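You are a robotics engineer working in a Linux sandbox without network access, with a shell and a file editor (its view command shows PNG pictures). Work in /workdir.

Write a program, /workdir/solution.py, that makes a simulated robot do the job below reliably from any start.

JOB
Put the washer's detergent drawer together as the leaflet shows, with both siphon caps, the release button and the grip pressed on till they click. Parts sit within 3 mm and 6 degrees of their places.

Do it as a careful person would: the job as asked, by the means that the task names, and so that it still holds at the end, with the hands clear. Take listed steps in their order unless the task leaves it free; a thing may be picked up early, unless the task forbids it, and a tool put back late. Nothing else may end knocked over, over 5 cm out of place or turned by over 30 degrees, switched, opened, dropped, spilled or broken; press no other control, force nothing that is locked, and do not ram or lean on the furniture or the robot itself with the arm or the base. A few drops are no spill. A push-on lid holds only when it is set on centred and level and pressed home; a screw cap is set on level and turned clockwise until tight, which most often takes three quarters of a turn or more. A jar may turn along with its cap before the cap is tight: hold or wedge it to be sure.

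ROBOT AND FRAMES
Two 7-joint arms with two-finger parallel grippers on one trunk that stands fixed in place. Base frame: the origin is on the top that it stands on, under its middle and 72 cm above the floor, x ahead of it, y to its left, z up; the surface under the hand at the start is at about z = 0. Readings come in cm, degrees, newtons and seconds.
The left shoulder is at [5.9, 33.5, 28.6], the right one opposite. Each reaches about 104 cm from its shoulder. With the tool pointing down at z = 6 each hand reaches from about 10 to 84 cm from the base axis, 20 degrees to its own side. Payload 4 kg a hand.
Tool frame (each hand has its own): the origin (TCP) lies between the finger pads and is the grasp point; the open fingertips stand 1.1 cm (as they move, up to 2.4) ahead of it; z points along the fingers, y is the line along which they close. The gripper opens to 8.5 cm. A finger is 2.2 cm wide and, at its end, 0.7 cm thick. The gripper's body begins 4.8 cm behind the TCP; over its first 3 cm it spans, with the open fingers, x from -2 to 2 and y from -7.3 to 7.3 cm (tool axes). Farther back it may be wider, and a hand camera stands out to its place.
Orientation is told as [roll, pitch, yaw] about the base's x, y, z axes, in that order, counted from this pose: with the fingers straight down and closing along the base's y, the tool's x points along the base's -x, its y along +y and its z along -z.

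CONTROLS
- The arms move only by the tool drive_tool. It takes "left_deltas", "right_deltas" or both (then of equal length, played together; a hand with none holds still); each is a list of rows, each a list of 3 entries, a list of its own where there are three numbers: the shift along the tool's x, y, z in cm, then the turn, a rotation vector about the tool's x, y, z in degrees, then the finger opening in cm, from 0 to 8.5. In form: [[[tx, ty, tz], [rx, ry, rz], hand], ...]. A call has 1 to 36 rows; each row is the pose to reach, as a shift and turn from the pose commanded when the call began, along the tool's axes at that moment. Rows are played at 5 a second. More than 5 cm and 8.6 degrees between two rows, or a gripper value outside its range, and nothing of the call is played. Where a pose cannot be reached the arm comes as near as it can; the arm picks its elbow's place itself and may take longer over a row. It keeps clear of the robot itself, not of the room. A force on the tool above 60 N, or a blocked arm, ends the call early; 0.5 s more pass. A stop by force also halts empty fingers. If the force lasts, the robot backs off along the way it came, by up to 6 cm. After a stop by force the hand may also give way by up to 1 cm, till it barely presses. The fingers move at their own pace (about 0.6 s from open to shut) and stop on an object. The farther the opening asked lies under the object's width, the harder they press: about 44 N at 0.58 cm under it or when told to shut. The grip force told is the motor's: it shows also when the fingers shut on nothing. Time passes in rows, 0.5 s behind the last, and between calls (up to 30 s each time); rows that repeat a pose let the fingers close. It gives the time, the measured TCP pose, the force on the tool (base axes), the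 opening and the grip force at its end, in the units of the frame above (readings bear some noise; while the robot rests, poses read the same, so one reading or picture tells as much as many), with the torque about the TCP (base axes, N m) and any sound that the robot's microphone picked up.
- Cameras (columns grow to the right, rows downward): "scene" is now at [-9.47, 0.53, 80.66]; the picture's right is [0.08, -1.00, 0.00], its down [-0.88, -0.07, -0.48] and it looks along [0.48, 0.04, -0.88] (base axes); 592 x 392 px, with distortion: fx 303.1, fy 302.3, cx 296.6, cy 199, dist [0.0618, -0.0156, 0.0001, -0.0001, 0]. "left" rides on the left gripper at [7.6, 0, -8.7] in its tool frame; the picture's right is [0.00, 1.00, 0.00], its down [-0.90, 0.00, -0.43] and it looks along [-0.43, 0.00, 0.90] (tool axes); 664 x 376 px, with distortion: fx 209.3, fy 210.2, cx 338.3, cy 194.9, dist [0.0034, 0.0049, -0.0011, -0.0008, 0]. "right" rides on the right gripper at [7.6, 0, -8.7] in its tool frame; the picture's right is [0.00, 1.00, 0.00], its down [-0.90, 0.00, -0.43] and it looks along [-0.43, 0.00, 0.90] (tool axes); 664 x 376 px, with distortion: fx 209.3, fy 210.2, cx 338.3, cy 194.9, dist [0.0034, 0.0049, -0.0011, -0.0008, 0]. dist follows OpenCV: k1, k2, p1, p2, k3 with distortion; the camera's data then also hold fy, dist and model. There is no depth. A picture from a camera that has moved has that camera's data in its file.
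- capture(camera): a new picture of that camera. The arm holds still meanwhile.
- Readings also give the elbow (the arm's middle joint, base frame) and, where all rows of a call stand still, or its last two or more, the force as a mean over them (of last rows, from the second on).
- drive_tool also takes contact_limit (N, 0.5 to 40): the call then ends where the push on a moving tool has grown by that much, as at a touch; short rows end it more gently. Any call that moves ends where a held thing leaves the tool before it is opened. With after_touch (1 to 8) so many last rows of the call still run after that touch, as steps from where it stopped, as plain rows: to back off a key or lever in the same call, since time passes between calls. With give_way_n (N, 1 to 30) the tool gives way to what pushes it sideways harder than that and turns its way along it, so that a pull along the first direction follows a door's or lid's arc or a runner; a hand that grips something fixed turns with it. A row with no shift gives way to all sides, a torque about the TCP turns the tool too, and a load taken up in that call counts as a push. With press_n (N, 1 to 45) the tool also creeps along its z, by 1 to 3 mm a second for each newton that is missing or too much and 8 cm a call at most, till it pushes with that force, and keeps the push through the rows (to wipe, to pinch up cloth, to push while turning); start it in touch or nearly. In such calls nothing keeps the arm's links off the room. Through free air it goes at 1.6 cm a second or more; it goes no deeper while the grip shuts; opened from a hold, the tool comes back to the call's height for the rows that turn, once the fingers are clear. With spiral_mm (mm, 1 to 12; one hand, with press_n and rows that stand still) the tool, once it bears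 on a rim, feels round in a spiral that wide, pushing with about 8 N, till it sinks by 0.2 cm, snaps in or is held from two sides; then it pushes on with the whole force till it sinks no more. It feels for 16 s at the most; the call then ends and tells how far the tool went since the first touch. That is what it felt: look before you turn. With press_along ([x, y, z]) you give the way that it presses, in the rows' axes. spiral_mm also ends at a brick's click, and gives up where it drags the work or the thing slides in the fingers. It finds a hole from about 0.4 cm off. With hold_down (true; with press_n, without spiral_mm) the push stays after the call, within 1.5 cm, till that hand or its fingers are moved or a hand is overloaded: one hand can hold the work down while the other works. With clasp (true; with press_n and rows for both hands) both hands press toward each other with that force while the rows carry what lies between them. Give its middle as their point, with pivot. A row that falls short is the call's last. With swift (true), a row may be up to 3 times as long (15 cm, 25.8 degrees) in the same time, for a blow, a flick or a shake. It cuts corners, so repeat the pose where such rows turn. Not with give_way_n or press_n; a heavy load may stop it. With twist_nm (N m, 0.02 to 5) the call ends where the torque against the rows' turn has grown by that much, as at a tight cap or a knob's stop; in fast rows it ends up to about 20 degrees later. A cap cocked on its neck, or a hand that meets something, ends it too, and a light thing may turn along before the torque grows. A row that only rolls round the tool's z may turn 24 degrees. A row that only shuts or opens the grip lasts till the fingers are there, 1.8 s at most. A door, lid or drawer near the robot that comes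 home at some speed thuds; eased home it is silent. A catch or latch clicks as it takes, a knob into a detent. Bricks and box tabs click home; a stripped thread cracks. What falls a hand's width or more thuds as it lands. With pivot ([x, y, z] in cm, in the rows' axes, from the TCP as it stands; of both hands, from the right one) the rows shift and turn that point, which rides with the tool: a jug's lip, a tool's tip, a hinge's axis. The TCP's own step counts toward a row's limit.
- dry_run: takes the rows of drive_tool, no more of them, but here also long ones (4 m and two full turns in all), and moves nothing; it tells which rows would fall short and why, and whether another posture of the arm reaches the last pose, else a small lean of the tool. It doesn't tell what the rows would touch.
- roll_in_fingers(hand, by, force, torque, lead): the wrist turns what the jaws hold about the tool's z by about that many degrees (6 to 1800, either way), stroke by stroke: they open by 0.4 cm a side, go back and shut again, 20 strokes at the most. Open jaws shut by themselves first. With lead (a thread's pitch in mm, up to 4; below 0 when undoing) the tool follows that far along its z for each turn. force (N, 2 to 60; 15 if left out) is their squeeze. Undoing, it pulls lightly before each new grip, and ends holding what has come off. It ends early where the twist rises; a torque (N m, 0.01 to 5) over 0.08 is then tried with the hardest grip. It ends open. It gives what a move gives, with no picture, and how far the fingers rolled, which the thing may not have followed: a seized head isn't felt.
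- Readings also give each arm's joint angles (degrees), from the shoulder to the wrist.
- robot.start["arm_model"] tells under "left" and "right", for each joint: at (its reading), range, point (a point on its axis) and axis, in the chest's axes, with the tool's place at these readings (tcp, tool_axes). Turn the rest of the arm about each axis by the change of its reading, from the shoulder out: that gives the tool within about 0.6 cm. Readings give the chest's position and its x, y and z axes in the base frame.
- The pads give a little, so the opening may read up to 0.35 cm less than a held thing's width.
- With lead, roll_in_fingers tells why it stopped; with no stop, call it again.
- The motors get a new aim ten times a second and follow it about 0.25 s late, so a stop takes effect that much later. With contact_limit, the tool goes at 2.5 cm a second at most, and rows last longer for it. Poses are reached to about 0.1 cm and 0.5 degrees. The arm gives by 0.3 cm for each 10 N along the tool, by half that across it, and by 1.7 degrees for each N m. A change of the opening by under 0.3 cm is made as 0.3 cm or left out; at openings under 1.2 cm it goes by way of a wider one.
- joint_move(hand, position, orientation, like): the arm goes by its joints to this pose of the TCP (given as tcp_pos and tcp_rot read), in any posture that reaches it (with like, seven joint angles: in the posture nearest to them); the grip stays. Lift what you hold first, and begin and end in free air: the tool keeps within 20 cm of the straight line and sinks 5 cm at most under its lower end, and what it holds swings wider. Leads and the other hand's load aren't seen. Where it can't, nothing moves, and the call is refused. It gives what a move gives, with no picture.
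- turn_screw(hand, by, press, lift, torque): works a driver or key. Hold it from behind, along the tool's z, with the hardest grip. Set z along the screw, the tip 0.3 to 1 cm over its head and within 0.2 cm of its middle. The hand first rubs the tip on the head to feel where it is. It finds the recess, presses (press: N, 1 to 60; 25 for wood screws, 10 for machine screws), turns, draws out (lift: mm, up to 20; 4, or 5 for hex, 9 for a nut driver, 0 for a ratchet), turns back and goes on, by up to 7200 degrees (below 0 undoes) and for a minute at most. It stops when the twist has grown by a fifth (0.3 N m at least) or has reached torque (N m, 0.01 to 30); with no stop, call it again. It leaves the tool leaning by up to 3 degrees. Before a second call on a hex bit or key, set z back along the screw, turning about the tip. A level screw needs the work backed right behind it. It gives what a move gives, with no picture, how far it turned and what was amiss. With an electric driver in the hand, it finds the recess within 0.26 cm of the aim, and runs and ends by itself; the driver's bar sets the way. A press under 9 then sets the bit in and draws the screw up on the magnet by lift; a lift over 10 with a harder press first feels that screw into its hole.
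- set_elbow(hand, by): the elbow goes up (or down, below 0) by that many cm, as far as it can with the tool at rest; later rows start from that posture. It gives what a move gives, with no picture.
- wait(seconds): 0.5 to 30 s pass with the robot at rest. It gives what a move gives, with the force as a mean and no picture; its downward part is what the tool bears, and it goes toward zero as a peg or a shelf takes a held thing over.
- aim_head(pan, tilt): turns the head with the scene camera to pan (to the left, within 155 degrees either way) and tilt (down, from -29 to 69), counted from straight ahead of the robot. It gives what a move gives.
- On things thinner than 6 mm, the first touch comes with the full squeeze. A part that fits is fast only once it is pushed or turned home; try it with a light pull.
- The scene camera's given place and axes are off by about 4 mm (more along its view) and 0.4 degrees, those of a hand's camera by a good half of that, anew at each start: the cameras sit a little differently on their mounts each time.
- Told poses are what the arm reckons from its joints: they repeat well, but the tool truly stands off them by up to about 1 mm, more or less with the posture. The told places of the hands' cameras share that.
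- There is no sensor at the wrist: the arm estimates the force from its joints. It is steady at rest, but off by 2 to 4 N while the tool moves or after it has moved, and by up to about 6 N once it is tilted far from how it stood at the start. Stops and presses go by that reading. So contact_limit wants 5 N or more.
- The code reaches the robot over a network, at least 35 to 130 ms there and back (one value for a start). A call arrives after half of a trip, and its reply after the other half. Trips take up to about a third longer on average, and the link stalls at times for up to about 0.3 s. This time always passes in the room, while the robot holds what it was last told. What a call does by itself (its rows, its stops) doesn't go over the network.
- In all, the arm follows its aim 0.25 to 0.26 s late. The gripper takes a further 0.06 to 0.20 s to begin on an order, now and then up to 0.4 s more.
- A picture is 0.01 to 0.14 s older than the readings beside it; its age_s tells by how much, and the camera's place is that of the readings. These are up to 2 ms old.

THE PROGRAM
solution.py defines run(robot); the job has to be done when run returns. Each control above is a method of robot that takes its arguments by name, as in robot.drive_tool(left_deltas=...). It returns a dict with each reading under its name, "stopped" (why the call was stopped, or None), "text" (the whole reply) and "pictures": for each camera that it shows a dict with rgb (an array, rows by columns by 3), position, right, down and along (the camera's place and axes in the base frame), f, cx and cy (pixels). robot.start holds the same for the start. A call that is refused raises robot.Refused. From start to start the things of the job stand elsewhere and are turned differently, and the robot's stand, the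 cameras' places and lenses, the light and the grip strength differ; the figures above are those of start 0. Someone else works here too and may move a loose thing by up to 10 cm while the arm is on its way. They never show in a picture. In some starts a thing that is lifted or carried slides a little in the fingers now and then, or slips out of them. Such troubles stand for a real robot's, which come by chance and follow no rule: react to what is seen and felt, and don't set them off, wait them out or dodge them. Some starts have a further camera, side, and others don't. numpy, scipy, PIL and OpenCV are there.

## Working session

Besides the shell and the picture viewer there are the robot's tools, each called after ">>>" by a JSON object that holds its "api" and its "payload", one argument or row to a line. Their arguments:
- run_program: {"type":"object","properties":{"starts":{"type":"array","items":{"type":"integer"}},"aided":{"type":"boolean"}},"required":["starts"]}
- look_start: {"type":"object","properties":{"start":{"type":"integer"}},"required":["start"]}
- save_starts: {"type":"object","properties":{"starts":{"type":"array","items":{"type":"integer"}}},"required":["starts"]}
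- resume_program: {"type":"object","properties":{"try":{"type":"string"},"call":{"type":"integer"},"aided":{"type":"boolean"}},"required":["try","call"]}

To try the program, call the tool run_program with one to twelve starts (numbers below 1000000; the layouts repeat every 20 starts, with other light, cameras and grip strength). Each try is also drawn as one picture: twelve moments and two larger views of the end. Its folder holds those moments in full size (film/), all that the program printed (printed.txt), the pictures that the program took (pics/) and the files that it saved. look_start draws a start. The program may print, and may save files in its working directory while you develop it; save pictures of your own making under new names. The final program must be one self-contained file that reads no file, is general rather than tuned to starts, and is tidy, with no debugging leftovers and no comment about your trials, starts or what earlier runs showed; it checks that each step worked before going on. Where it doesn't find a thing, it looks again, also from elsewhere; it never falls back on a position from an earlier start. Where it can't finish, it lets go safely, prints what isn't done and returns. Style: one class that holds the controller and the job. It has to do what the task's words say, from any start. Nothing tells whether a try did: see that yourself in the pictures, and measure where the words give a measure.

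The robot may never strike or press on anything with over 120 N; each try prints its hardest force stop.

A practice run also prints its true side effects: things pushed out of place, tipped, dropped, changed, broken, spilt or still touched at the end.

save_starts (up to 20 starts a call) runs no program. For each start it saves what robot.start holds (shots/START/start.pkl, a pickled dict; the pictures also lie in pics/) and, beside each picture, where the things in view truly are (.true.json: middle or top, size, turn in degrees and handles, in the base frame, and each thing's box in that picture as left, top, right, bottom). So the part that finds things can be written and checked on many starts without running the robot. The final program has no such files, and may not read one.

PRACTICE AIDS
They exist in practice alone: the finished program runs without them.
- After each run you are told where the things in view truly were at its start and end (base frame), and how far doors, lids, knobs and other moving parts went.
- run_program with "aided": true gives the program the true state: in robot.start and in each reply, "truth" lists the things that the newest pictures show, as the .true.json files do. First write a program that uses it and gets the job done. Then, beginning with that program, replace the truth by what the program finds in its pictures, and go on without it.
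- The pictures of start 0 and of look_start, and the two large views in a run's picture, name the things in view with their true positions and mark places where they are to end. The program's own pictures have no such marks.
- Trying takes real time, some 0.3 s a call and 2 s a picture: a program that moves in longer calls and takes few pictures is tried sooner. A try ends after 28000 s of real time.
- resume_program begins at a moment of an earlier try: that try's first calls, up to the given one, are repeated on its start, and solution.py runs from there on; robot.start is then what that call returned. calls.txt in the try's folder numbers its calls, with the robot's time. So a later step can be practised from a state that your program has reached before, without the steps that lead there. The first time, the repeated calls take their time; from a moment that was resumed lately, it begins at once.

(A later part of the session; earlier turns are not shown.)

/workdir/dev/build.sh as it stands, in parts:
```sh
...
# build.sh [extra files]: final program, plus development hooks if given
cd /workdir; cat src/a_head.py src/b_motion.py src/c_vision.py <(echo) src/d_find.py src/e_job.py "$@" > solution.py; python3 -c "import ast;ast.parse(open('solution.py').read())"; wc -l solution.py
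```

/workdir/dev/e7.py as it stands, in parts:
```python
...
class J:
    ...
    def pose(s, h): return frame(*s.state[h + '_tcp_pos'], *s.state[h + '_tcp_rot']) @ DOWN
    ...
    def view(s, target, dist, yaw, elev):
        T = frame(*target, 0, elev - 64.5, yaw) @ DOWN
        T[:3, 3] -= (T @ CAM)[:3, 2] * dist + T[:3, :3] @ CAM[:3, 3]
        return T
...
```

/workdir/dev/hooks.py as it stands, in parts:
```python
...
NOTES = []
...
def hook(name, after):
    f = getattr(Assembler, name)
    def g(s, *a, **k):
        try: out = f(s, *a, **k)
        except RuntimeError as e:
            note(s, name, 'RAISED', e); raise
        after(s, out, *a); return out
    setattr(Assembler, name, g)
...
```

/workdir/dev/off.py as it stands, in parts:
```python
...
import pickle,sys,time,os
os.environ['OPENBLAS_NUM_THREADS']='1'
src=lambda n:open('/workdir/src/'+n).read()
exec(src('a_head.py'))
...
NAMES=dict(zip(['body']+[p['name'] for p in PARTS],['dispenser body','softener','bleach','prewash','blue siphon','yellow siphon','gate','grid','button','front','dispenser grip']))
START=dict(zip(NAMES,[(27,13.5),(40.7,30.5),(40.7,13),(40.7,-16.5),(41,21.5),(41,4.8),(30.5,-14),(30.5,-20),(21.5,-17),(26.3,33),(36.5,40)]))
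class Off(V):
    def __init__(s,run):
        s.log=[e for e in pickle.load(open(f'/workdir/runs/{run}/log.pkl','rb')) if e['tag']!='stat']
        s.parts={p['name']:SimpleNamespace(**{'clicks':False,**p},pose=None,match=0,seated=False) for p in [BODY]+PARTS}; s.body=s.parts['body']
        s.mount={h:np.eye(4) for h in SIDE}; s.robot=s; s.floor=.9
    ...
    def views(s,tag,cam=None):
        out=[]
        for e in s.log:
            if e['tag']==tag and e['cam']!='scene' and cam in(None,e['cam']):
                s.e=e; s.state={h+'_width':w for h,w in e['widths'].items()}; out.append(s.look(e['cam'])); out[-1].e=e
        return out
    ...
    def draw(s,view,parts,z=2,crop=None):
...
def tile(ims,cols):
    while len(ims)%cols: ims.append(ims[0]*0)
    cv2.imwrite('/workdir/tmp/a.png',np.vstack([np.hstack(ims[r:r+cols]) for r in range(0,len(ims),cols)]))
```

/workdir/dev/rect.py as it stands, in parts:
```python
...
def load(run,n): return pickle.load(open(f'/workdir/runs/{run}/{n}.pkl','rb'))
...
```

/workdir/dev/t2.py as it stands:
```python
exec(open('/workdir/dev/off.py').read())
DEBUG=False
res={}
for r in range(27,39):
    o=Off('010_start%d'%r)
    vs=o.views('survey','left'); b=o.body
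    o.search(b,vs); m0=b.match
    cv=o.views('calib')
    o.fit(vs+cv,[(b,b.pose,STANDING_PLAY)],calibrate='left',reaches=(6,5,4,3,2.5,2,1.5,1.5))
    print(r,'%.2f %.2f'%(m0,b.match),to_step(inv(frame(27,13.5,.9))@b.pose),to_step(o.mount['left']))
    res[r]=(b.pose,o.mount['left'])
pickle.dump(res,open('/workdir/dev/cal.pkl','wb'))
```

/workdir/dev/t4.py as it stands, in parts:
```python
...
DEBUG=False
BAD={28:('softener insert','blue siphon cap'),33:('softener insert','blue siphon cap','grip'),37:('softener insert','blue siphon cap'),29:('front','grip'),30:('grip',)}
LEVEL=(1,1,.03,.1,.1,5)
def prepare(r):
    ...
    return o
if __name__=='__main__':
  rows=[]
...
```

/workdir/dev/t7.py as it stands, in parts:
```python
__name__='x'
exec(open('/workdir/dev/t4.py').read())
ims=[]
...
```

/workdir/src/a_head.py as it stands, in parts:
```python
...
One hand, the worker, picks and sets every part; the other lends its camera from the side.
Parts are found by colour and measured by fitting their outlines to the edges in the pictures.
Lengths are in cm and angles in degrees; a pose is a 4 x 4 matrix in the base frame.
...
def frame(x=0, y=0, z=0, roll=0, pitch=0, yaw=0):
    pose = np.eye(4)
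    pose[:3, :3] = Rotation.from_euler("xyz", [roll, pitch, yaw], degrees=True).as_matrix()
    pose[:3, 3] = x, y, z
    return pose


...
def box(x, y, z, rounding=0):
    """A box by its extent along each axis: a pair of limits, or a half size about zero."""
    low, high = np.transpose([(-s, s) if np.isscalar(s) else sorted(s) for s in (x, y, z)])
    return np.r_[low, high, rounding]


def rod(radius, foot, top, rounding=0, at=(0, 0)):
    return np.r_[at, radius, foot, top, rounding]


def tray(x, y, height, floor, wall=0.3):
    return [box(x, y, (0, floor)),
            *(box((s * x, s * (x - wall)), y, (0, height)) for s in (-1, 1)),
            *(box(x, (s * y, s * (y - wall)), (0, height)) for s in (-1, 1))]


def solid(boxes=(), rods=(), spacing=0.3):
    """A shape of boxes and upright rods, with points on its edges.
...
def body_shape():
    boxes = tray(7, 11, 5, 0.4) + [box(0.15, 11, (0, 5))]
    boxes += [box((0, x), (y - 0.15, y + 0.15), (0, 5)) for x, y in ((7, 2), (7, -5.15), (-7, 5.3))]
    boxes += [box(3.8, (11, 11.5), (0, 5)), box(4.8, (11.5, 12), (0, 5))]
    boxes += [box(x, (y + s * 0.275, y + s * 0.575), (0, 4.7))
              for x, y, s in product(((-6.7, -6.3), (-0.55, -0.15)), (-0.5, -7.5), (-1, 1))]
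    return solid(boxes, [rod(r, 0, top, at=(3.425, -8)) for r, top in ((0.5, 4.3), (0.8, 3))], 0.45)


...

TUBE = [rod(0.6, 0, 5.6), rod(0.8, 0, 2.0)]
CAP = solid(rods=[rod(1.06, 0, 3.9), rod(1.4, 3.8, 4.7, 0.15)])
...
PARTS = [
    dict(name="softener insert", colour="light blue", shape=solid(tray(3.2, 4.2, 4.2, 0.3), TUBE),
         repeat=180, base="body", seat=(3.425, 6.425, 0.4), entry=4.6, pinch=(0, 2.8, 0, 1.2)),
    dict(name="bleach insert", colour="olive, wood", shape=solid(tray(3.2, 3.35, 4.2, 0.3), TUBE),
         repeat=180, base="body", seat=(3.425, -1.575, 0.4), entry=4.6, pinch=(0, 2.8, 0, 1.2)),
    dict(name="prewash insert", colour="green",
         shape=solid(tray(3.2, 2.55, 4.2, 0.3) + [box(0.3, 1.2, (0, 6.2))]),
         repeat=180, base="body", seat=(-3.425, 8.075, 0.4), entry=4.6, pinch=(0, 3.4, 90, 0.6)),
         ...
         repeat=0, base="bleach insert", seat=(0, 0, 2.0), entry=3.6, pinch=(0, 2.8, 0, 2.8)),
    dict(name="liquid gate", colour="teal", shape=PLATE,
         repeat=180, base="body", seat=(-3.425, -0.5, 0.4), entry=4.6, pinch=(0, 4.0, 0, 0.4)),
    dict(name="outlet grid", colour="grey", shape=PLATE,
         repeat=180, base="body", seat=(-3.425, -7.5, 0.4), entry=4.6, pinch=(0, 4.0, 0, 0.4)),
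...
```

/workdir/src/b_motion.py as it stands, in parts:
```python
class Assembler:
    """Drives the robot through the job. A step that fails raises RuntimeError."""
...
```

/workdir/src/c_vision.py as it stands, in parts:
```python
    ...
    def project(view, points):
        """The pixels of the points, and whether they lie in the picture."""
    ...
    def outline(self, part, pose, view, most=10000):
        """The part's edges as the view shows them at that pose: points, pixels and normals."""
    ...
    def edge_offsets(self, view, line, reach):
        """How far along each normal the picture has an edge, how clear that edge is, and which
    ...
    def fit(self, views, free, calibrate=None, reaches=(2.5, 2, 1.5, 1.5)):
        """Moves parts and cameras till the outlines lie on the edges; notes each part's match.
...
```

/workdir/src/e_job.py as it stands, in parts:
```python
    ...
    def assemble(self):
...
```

View /workdir/runs/011_start39/film.png

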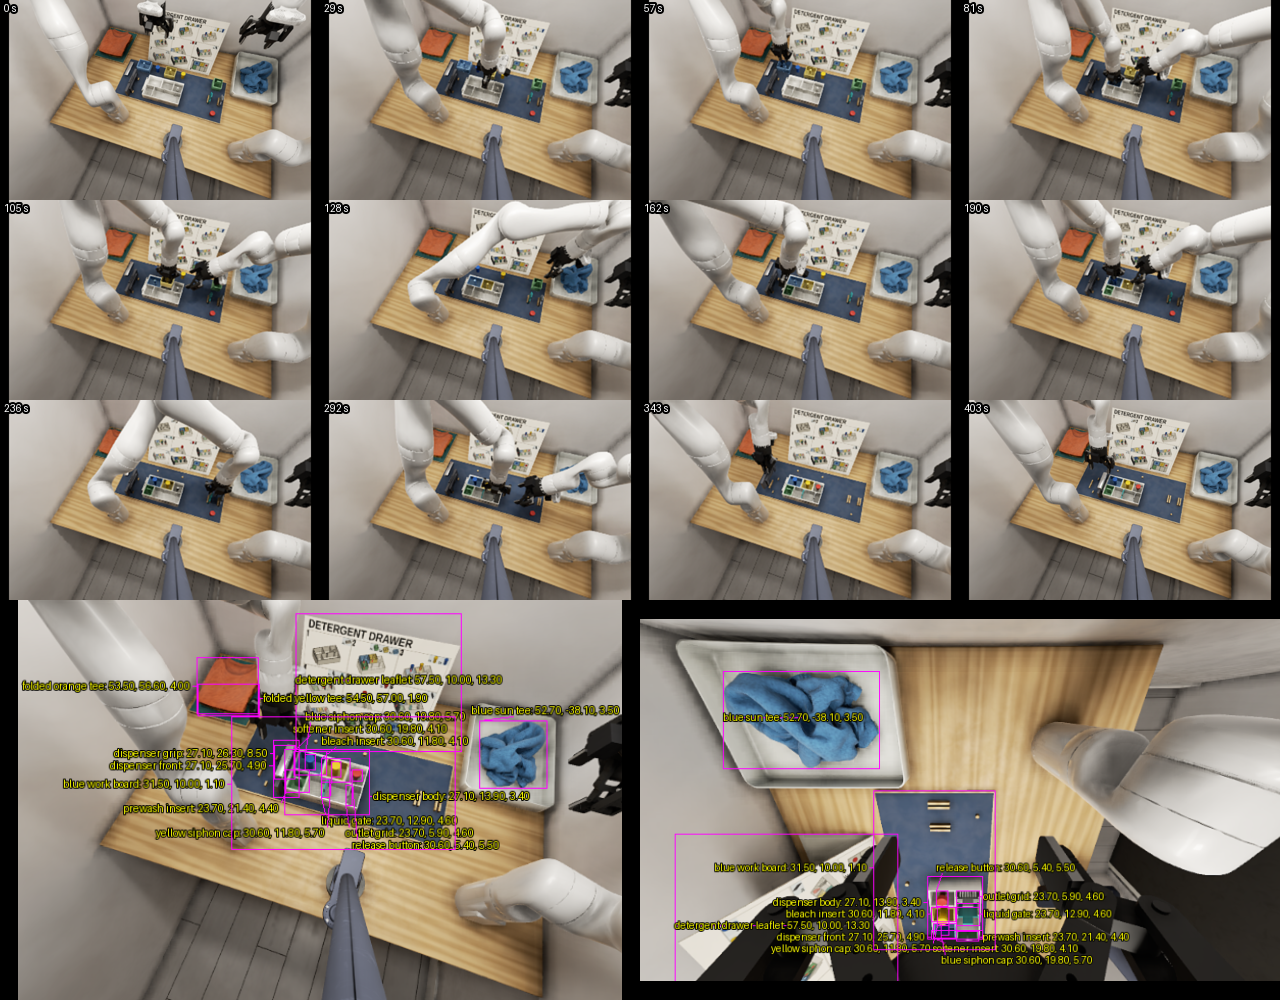

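```bash
cd /workdir; cat > dev/t6.py <<'E'
__name__='x'
exec(open('/workdir/dev/t4.py').read())
def rtray(x,y,h,w,r,f=0):
    return [box(x,y,(f,.3),min(r,.14)),*(box((s*x,s*(x-w)),y,(f,h),r) for s in(-1,1)),*(box(x,(s*y,s*(y-w)),(f,h),r) for s in(-1,1))]
MODELS={
 'prewash insert':(lambda x,y,h,w,r,f:solid(rtray(x,y,h,w,r,f)+[box(.3,1.2,(0,6.2),r)]),[3.2,2.55,4.2,.3,.06,0],[.03,.03,.05,.03,.03,.05]),
 'bleach insert':(lambda x,y,h,w,r,f:solid(rtray(x,y,h,w,r,f),TUBE),[3.2,3.35,4.2,.3,.06,0],[.03,.03,.05,.03,.03,.05]),
 'softener insert':(lambda x,y,h,w,r,f:solid(rtray(x,y,h,w,r,f),TUBE),[3.2,4.2,4.2,.3,.06,0],[.03,.03,.05,.03,.03,.05]),
 'liquid gate':(lambda x,y,h,a,H,r:solid([box(x,y,(0,h),r),box(a,y,(0,H),r)]),[3.2,.2,4.4,1.3,6.6,.06],[.04,.03,.06,.04,.05,.03]),
 'outlet grid':(lambda x,y,h,a,H,r:solid([box(x,y,(0,h),r),box(a,y,(0,H),r)]),[3.2,.2,4.4,1.3,6.6,.06],[.04,.03,.06,.04,.05,.03]),
}
os_=[prepare(r) for r in (27,32,34,35,36,38)]
for n in sys.argv[1:]:
    n=[k for k in MODELS if n in k][0]; make,x0,dx=MODELS[n]; data=[]
    for o in os_:
        p=o.parts[n]; names=[d['name'] for d in PARTS]
        for k in names: o.parts[k].pose=o.parts[o.parts[k].base].pose@frame(*o.parts[k].seat) if names.index(k)<=names.index(n) else frame(*START[k],.9)
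        S=p.pose; t=NAMES[n]
        data+=[(o,o.views(t+':far')+o.views(t+':near'),frame(*START[n],.9)),(o,o.views(t+':aim'),S@frame(z=p.entry+.4)),(o,o.views(t+':hover'),S@frame(z=p.entry+1.3))]
    def score(x):
        sh=make(*x); m=[]
        for o,vs,P in data:
            p=o.parts[n]; p.shape=sh; p.pose=P
            o.fit(vs,[(p,P,(.1,.1,.03,.1,.1,.5))],reaches=(2.5,1.5,1.5,1.0)); m.append(p.match)
        return np.mean(m)*100
    for i in range(len(x0)):
        xs=[x0[i]+k*dx[i] for k in(-2,-1,0,1,2)]; sc=[score(x0[:i]+[v]+x0[i+1:]) for v in xs]
        print(n[:6],i,np.round(xs,2),np.round(sc,1)); x0[i]=xs[int(np.argmax(sc))]
E
sed -i 's/o.search(b,vs)/o.locate(b,vs)/' dev/t2.py
(python3 dev/t6.py prewash gate grid > tmp/o1 & python3 dev/t6.py bleach softener >tmp/o2; wait); cat tmp/o1 tmp/o2
```

```text
prewas 0 [3.14 3.17 3.2  3.23 3.26] [43.9 46.4 51.  53.9 54.5]
prewas 1 [2.49 2.52 2.55 2.58 2.61] [52.6 55.1 54.5 52.4 49.9]
prewas 2 [4.1  4.15 4.2  4.25 4.3 ] [59.4 58.6 55.1 51.6 49.6]
prewas 3 [0.24 0.27 0.3  0.33 0.36] [49.3 54.6 59.4 58.2 54.7]
prewas 4 [0.   0.03 0.06 0.09 0.12] [57.9 60.1 59.4 54.7 53.3]
prewas 5 [-0.1  -0.05  0.    0.05  0.1 ] [54.  56.8 60.1 59.5 57.6]
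liquid 0 [3.12 3.16 3.2  3.24 3.28] [53.3 54.7 55.6 55.3 53.5]
liquid 1 [0.14 0.17 0.2  0.23 0.26] [42.2 47.7 55.6 47.2 44.1]
liquid 2 [4.28 4.34 4.4  4.46 4.52] [53.9 54.4 55.6 55.7 55.2]
liquid 3 [1.22 1.26 1.3  1.34 1.38] [54.4 54.7 55.7 56.3 56. ]
liquid 4 [6.5  6.55 6.6  6.65 6.7 ] [55.5 55.7 56.3 56.7 56.4]
liquid 5 [0.   0.03 0.06 0.09 0.12] [55.4 56.4 56.7 55.6 55. ]
outlet 0 [3.12 3.16 3.2  3.24 3.28] [50.5 52.5 53.8 53.2 51.5]
outlet 1 [0.14 0.17 0.2  0.23 0.26] [40.4 44.2 53.8 48.  44.7]
outlet 2 [4.28 4.34 4.4  4.46 4.52] [50.8 51.6 53.8 53.1 52.9]
outlet 3 [1.22 1.26 1.3  1.34 1.38] [52.2 52.5 53.8 54.8 54.6]
outlet 4 [6.5  6.55 6.6  6.65 6.7 ] [53.7 54.  54.8 54.5 53.8]
outlet 5 [0.   0.03 0.06 0.09 0.12] [55.3 55.4 54.8 51.6 50. ]
bleach 0 [3.14 3.17 3.2  3.23 3.26] [52.2 56.  56.8 53.6 50.4]
bleach 1 [3.29 3.32 3.35 3.38 3.41] [52.3 51.7 56.8 60.3 58.5]
bleach 2 [4.1  4.15 4.2  4.25 4.3 ] [61.6 61.9 60.3 59.  58. ]
bleach 3 [0.24 0.27 0.3  0.33 0.36] [52.2 57.9 61.9 59.3 55.4]
bleach 4 [0.   0.03 0.06 0.09 0.12] [60.7 61.5 61.9 55.9 55.4]
bleach 5 [-0.1  -0.05  0.    0.05  0.1 ] [57.  59.4 61.9 62.9 63.1]
soften 0 [3.14 3.17 3.2  3.23 3.26] [52.2 56.3 57.1 52.6 50.4]
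soften 1 [4.14 4.17 4.2  4.23 4.26] [52.5 53.3 57.1 60.  59.4]
soften 2 [4.1  4.15 4.2  4.25 4.3 ] [60.4 59.8 60.  58.6 56.6]
soften 3 [0.24 0.27 0.3  0.33 0.36] [50.8 56.  60.4 57.3 52.7]
soften 4 [0.   0.03 0.06 0.09 0.12] [59.8 60.5 60.4 54.9 53.8]
soften 5 [-0.1  -0.05  0.    0.05  0.1 ] [56.1 58.7 60.5 60.8 59.9]
```

```bash
cd /workdir; python3 - <<'E'
import re
s=open('dev/t6.py').read()
s=s.replace('[3.2,2.55,4.2,.3,.06,0],[.03,.03,.05,.03,.03,.05]','[3.22,2.55,4.05,.3,.03,0.03],[.02,.02,.05,.015,.02,.04]').replace('[3.2,3.35,4.2,.3,.06,0],[.03,.03,.05,.03,.03,.05]','[3.2,3.38,4.1,.3,.03,0.05],[.02,.02,.05,.015,.02,.04]').replace('[3.2,4.2,4.2,.3,.06,0],[.03,.03,.05,.03,.03,.05]','[3.2,4.23,4.1,.3,.03,0.05],[.02,.02,.05,.015,.02,.04]')
s=s.replace('range(len(x0))','(2,0,1,5,2)')
open('dev/t6.py','w').write(s)
import pickle
e=[e for e in pickle.load(open('runs/010_start27/log.pkl','rb')) if e['tag']=='calib'][0]
print({n:t['size'] for n,t in e['truth'].items() if 'insert' in n})
E
(python3 dev/t6.py prewash > tmp/o1 & python3 dev/t6.py bleach softener >tmp/o2; wait); cat tmp/o1 tmp/o2
```

```text
{'softener insert': [8.4, 6.4, 5.6], 'bleach insert': [6.7, 6.4, 5.6], 'prewash insert': [5.1, 6.4, 6.2]}
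prewas 2 [3.95 4.   4.05 4.1  4.15] [49.6 53.8 58.9 58.9 55.2]
prewas 0 [3.18 3.2  3.22 3.24 3.26] [51.4 55.6 58.9 59.3 58.9]
prewas 1 [2.51 2.53 2.55 2.57 2.59] [60.9 61.  59.3 57.8 54.3]
prewas 5 [-0.05 -0.01  0.03  0.07  0.11] [56.2 58.4 61.  61.5 60.2]
prewas 2 [4.   4.05 4.1  4.15 4.2 ] [52.1 58.1 61.5 61.8 59.1]
bleach 2 [4.   4.05 4.1  4.15 4.2 ] [57.5 62.6 63.7 63.9 62.4]
bleach 0 [3.16 3.18 3.2  3.22 3.24] [58.3 60.6 63.9 64.  61.5]
bleach 1 [3.34 3.36 3.38 3.4  3.42] [56.4 60.6 64.  64.7 62.7]
bleach 5 [-0.03  0.01  0.05  0.09  0.13] [61.  62.8 64.7 65.  65.2]
bleach 2 [4.05 4.1  4.15 4.2  4.25] [58.6 62.7 65.2 65.9 64.7]
soften 2 [4.   4.05 4.1  4.15 4.2 ] [56.7 59.3 60.8 61.5 61.7]
soften 0 [3.16 3.18 3.2  3.22 3.24] [55.6 59.  61.7 59.3 56.3]
soften 1 [4.19 4.21 4.23 4.25 4.27] [57.7 60.6 61.7 61.1 59.4]
soften 5 [-0.03  0.01  0.05  0.09  0.13] [58.2 59.8 61.7 63.3 64. ]
soften 2 [4.1  4.15 4.2  4.25 4.3 ] [61.1 63.1 64.  63.5 61.6]
```

```bash
cd /workdir; python3 - <<'E'
s=open('dev/t6.py').read()
s=s.replace('[3.22,2.55,4.05,.3,.03,0.03],[.02,.02,.05,.015,.02,.04]','[3.22,2.55,4.18,.3,.03,0.15],[.02,.02,.04,.015,.02,.05]').replace('[3.2,3.38,4.1,.3,.03,0.05],[.02,.02,.05,.015,.02,.04]','[3.2,3.38,4.2,.3,.03,0.15],[.02,.02,.04,.015,.02,.05]').replace('[3.2,4.23,4.1,.3,.03,0.05],[.02,.02,.05,.015,.02,.04]','[3.2,4.23,4.2,.3,.03,0.15],[.02,.02,.04,.015,.02,.05]')
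s=s.replace('(2,0,1,5,2)','(5,2,1,0)')
open('dev/t6.py','w').write(s)
E
(python3 dev/t6.py prewash > tmp/o1 & python3 dev/t6.py bleach softener >tmp/o2; wait); cat tmp/o1 tmp/o2
cat > dev/t7.py <<'E'
__name__='x'
exec(open('/workdir/dev/t4.py').read())
ims=[]
o=prepare(34)
for n,t,c in (('softener insert','softener:hover',1),('softener insert','softener:near',0),('prewash insert','prewash:hover',0)):
    p=o.parts[n]
    if 'hover' in t: p.pose=o.body.pose@frame(*p.seat)@frame(z=p.entry+1.3)
    else: p.pose=frame(*START[n],.9)
    ims.append(o.draw(o.views(t)[c],[],z=7 if c else 4,crop=(p,560,560)))
tile(ims,3)
E
python3 dev/t7.py
```

```text
prewas 5 [0.05 0.1  0.15 0.2  0.25] [56.2 59.3 60.6 60.  58. ]
prewas 2 [4.1  4.14 4.18 4.22 4.26] [57.4 59.3 60.6 59.6 57.3]
prewas 1 [2.51 2.53 2.55 2.57 2.59] [61.8 61.9 60.6 58.9 58.1]
prewas 0 [3.18 3.2  3.22 3.24 3.26] [56.7 60.3 61.9 61.4 59.3]
bleach 5 [0.05 0.1  0.15 0.2  0.25] [62.4 64.5 65.4 65.  62.9]
bleach 2 [4.12 4.16 4.2  4.24 4.28] [62.6 64.6 65.4 65.4 64.1]
bleach 1 [3.34 3.36 3.38 3.4  3.42] [61.3 64.9 65.4 63.6 61.4]
bleach 0 [3.16 3.18 3.2  3.22 3.24] [60.2 62.3 65.4 66.3 63.1]
soften 5 [0.05 0.1  0.15 0.2  0.25] [61.7 63.5 64.1 63.4 61.9]
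soften 2 [4.12 4.16 4.2  4.24 4.28] [61.4 63.1 64.1 64.2 63.5]
soften 1 [4.19 4.21 4.23 4.25 4.27] [61.3 63.7 64.2 63.  60.8]
soften 0 [3.16 3.18 3.2  3.22 3.24] [57.5 61.2 64.2 64.1 58.5]
```

View /workdir/tmp/a.png

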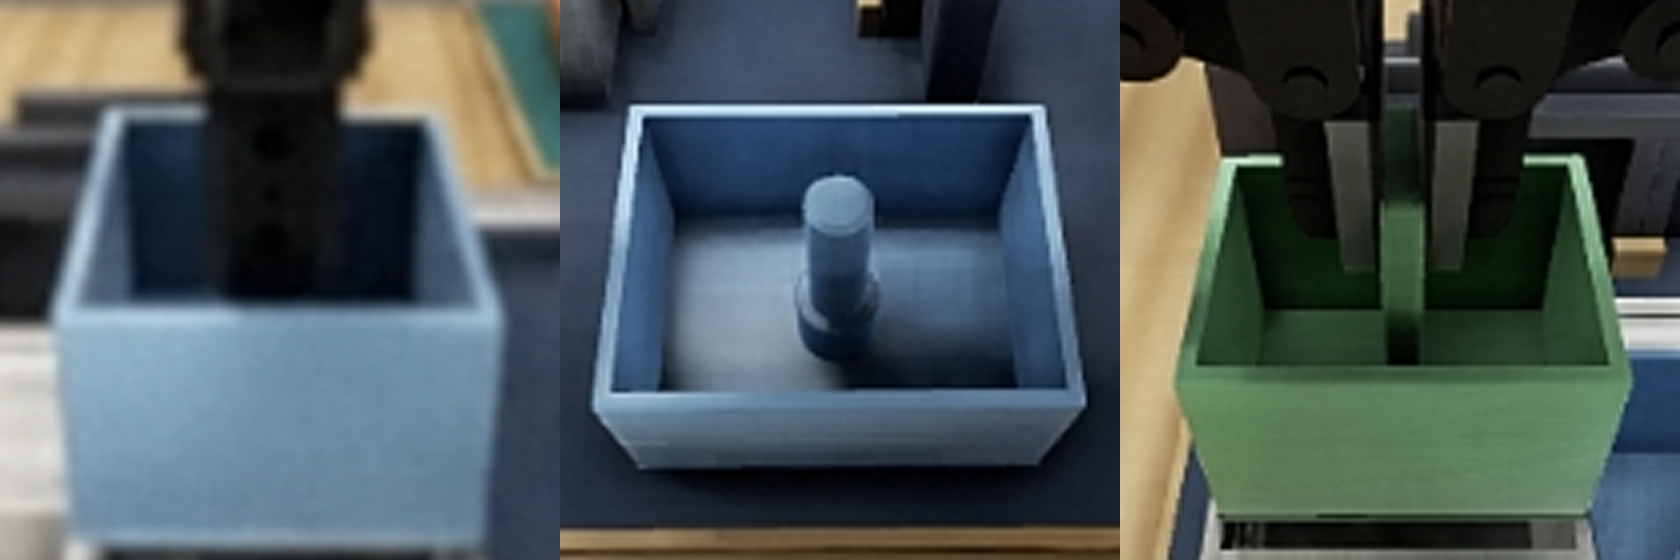

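```bash
cd /workdir; python3 - <<'E'
s=open('src/a_head.py').read()
def rep(a,b):
    global s
    assert s.count(a)==1,(a,s.count(a)); s=s.replace(a,b)
rep('''def tray(x, y, height, floor, wall=0.3):
    return [box(x, y, (0, floor)),
            *(box((s * x, s * (x - wall)), y, (0, height)) for s in (-1, 1)),
            *(box(x, (s * y, s * (y - wall)), (0, height)) for s in (-1, 1))]''','''def tray(x, y, foot=0.15, top=4.2, wall=0.3):
    return [box(x, y, (foot, 0.4)),
            *(box((s * x, s * (x - wall)), y, (foot, top)) for s in (-1, 1)),
            *(box(x, (s * y, s * (y - wall)), (foot, top)) for s in (-1, 1))]''')
rep('tray(7, 11, 5, 0.4)','tray(7, 11, 0, 5)')
rep('tray(3.2, 4.2, 4.2, 0.3)','tray(3.2, 4.22)'); rep('tray(3.2, 3.35, 4.2, 0.3)','tray(3.2, 3.37)'); rep('tray(3.2, 2.55, 4.2, 0.3)','tray(3.22, 2.54)')
rep('box(0.3, 1.2, (0, 6.2))','box(0.3, 1.2, (0.3, 6.2))'); rep('[rod(0.6, 0, 5.6), rod(0.8, 0, 2.0)]','[rod(0.6, 0.3, 5.6), rod(0.8, 0.3, 2.0)]')
open('src/a_head.py','w').write(s)
E
dev/build.sh dev/hooks.py
cat > dev/replay.py <<'E'
"""replays a logged try through the present code: python3 dev/replay.py RUN [last call]"""
import os,sys,pickle
os.environ['OPENBLAS_NUM_THREADS']='1'
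src=lambda n:open('/workdir/src/'+n).read()
exec(src('a_head.py')+src('b_motion.py')+src('c_vision.py')+'\n'+src('d_find.py')+src('e_job.py')+open('/workdir/dev/hooks.py').read())
np.set_printoptions(precision=2,suppress=True,linewidth=220); cv2.setNumThreads(1)
class End(Exception): pass
class Replay:
    class Refused(Exception): pass
    def __init__(s,run,last=10**9): s.all=pickle.load(open(f'/workdir/runs/{run}/log.pkl','rb')); s.start=s.all[0][2]; s.log=[0]; s.last=last
    def __getattr__(s,name):
        def call(**kw):
            i=len(s.log)
            if i>=len(s.all) or i>s.last or s.all[i][0]!=name or set(kw)!=set(s.all[i][1]): raise End(i)
            s.log.append(0); o=dict(s.all[i][2])
            if 'pictures' in o: o['pictures']={c:dict(p,rgb=cv2.imdecode(p['png'],1)) for c,p in o['pictures'].items()}
            return o
        return call
VIEWS=[]
hook('look',lambda s,o,h:(setattr(o,'n',len(s.robot.log)-1),VIEWS.append(o)))
def replay(run,last=10**9):
    del NOTES[:],VIEWS[:]; s=Assembler(Replay(run,last))
    try: s.assemble()
    except End as e: NOTES.append('END %s of %d'%(e,len(s.robot.all)))
    except RuntimeError as e: NOTES.append('FAIL %s'%e)
    return s
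def draw(s,view,parts,z=2,crop=None):
    a=cv2.resize(view.image.astype('u1')[...,::-1].copy(),None,fx=z,fy=z,interpolation=cv2.INTER_CUBIC)
    for p in parts:
        if p.pose is None: continue
        l=s.outline(p,p.pose,view)
        if not len(l.points): continue
        o,c,g=s.edge_offsets(view,l,1.5)
        for u,oo,cc in zip(l.pixels,o,c): cv2.circle(a,tuple((((u+.5)*z-.5)*8).round().astype(int)),7,(255,0,255) if cc<.3 else (0,255,0) if abs(oo)<.6 else (0,0,255),-1,cv2.LINE_AA,3)
    if crop is not None:
        u=s.project(view,np.array([crop[0]],float))[0][0]*z; a=cv2.getRectSubPix(a,(crop[1],crop[2]),tuple(map(float,u.round()+.5)))
    return a[::-1,::-1].copy()
def tile(ims,cols):
    while len(ims)%cols: ims.append(ims[0]*0)
    cv2.imwrite('/workdir/tmp/a.png',np.vstack([np.hstack(ims[r:r+cols]) for r in range(0,len(ims),cols)]))
if __name__=='__main__':
    s=replay(sys.argv[1],*map(int,sys.argv[2:])); print('\n'.join(NOTES))
E
python3 dev/replay.py 011_start39 110 | grep -E 'held|END|check' | sed 's/  */ /g'
```

```text
880 solution.py
 67.9 #38 held softener insert 0.6 [ 0.07 -0. -0.08 -0. -1.38 -0.04] off [-0.13 0.08 8.46 -0.08 1.45 -0.06]
 73.1 #42 held softener insert 0.62 [ 0.03 -0. -0.05 -0. -0.94 -0.28] off [ 0.11 -0.04 5.24 -0.22 -1.26 0.17]
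 84.8 #50 check softener insert 0.56 [ 0.02 0.01 0.02 -0.18 0.23 -0.04]
104.9 #66 held bleach insert 0.65 [-0.03 -0. -0.11 -0. 0.53 -0.12] off [ 0.05 0.09 7.08 0.01 -0.65 -0.01]
109.4 #70 held bleach insert 0.62 [-0.05 -0. -0.08 -0. 0.45 -0.09] off [-0.05 0.04 5.23 0.21 -0.53 -0.23]
120.9 #78 check bleach insert 0.56 [ 0.02 -0.03 0.01 -0.07 0.38 -0.18]
143.1 #94 held prewash insert 0.59 [ 0.04 -0. -0.08 0. -1.27 -0. ] off [ 0.07 0.09 7.85 1.23 -0.2 0.16]
146.6 #98 held prewash insert 0.63 [ 0.06 -0. -0.09 0. -1.27 -0. ] off [ 0.02 -0.05 5.24 -1.23 -0.02 -0.2 ]
156.7 #106 check prewash insert 0.58 [ 0.05 0.03 0.01 -0.1 -0.07 -0.12]
END 111 of 318
```

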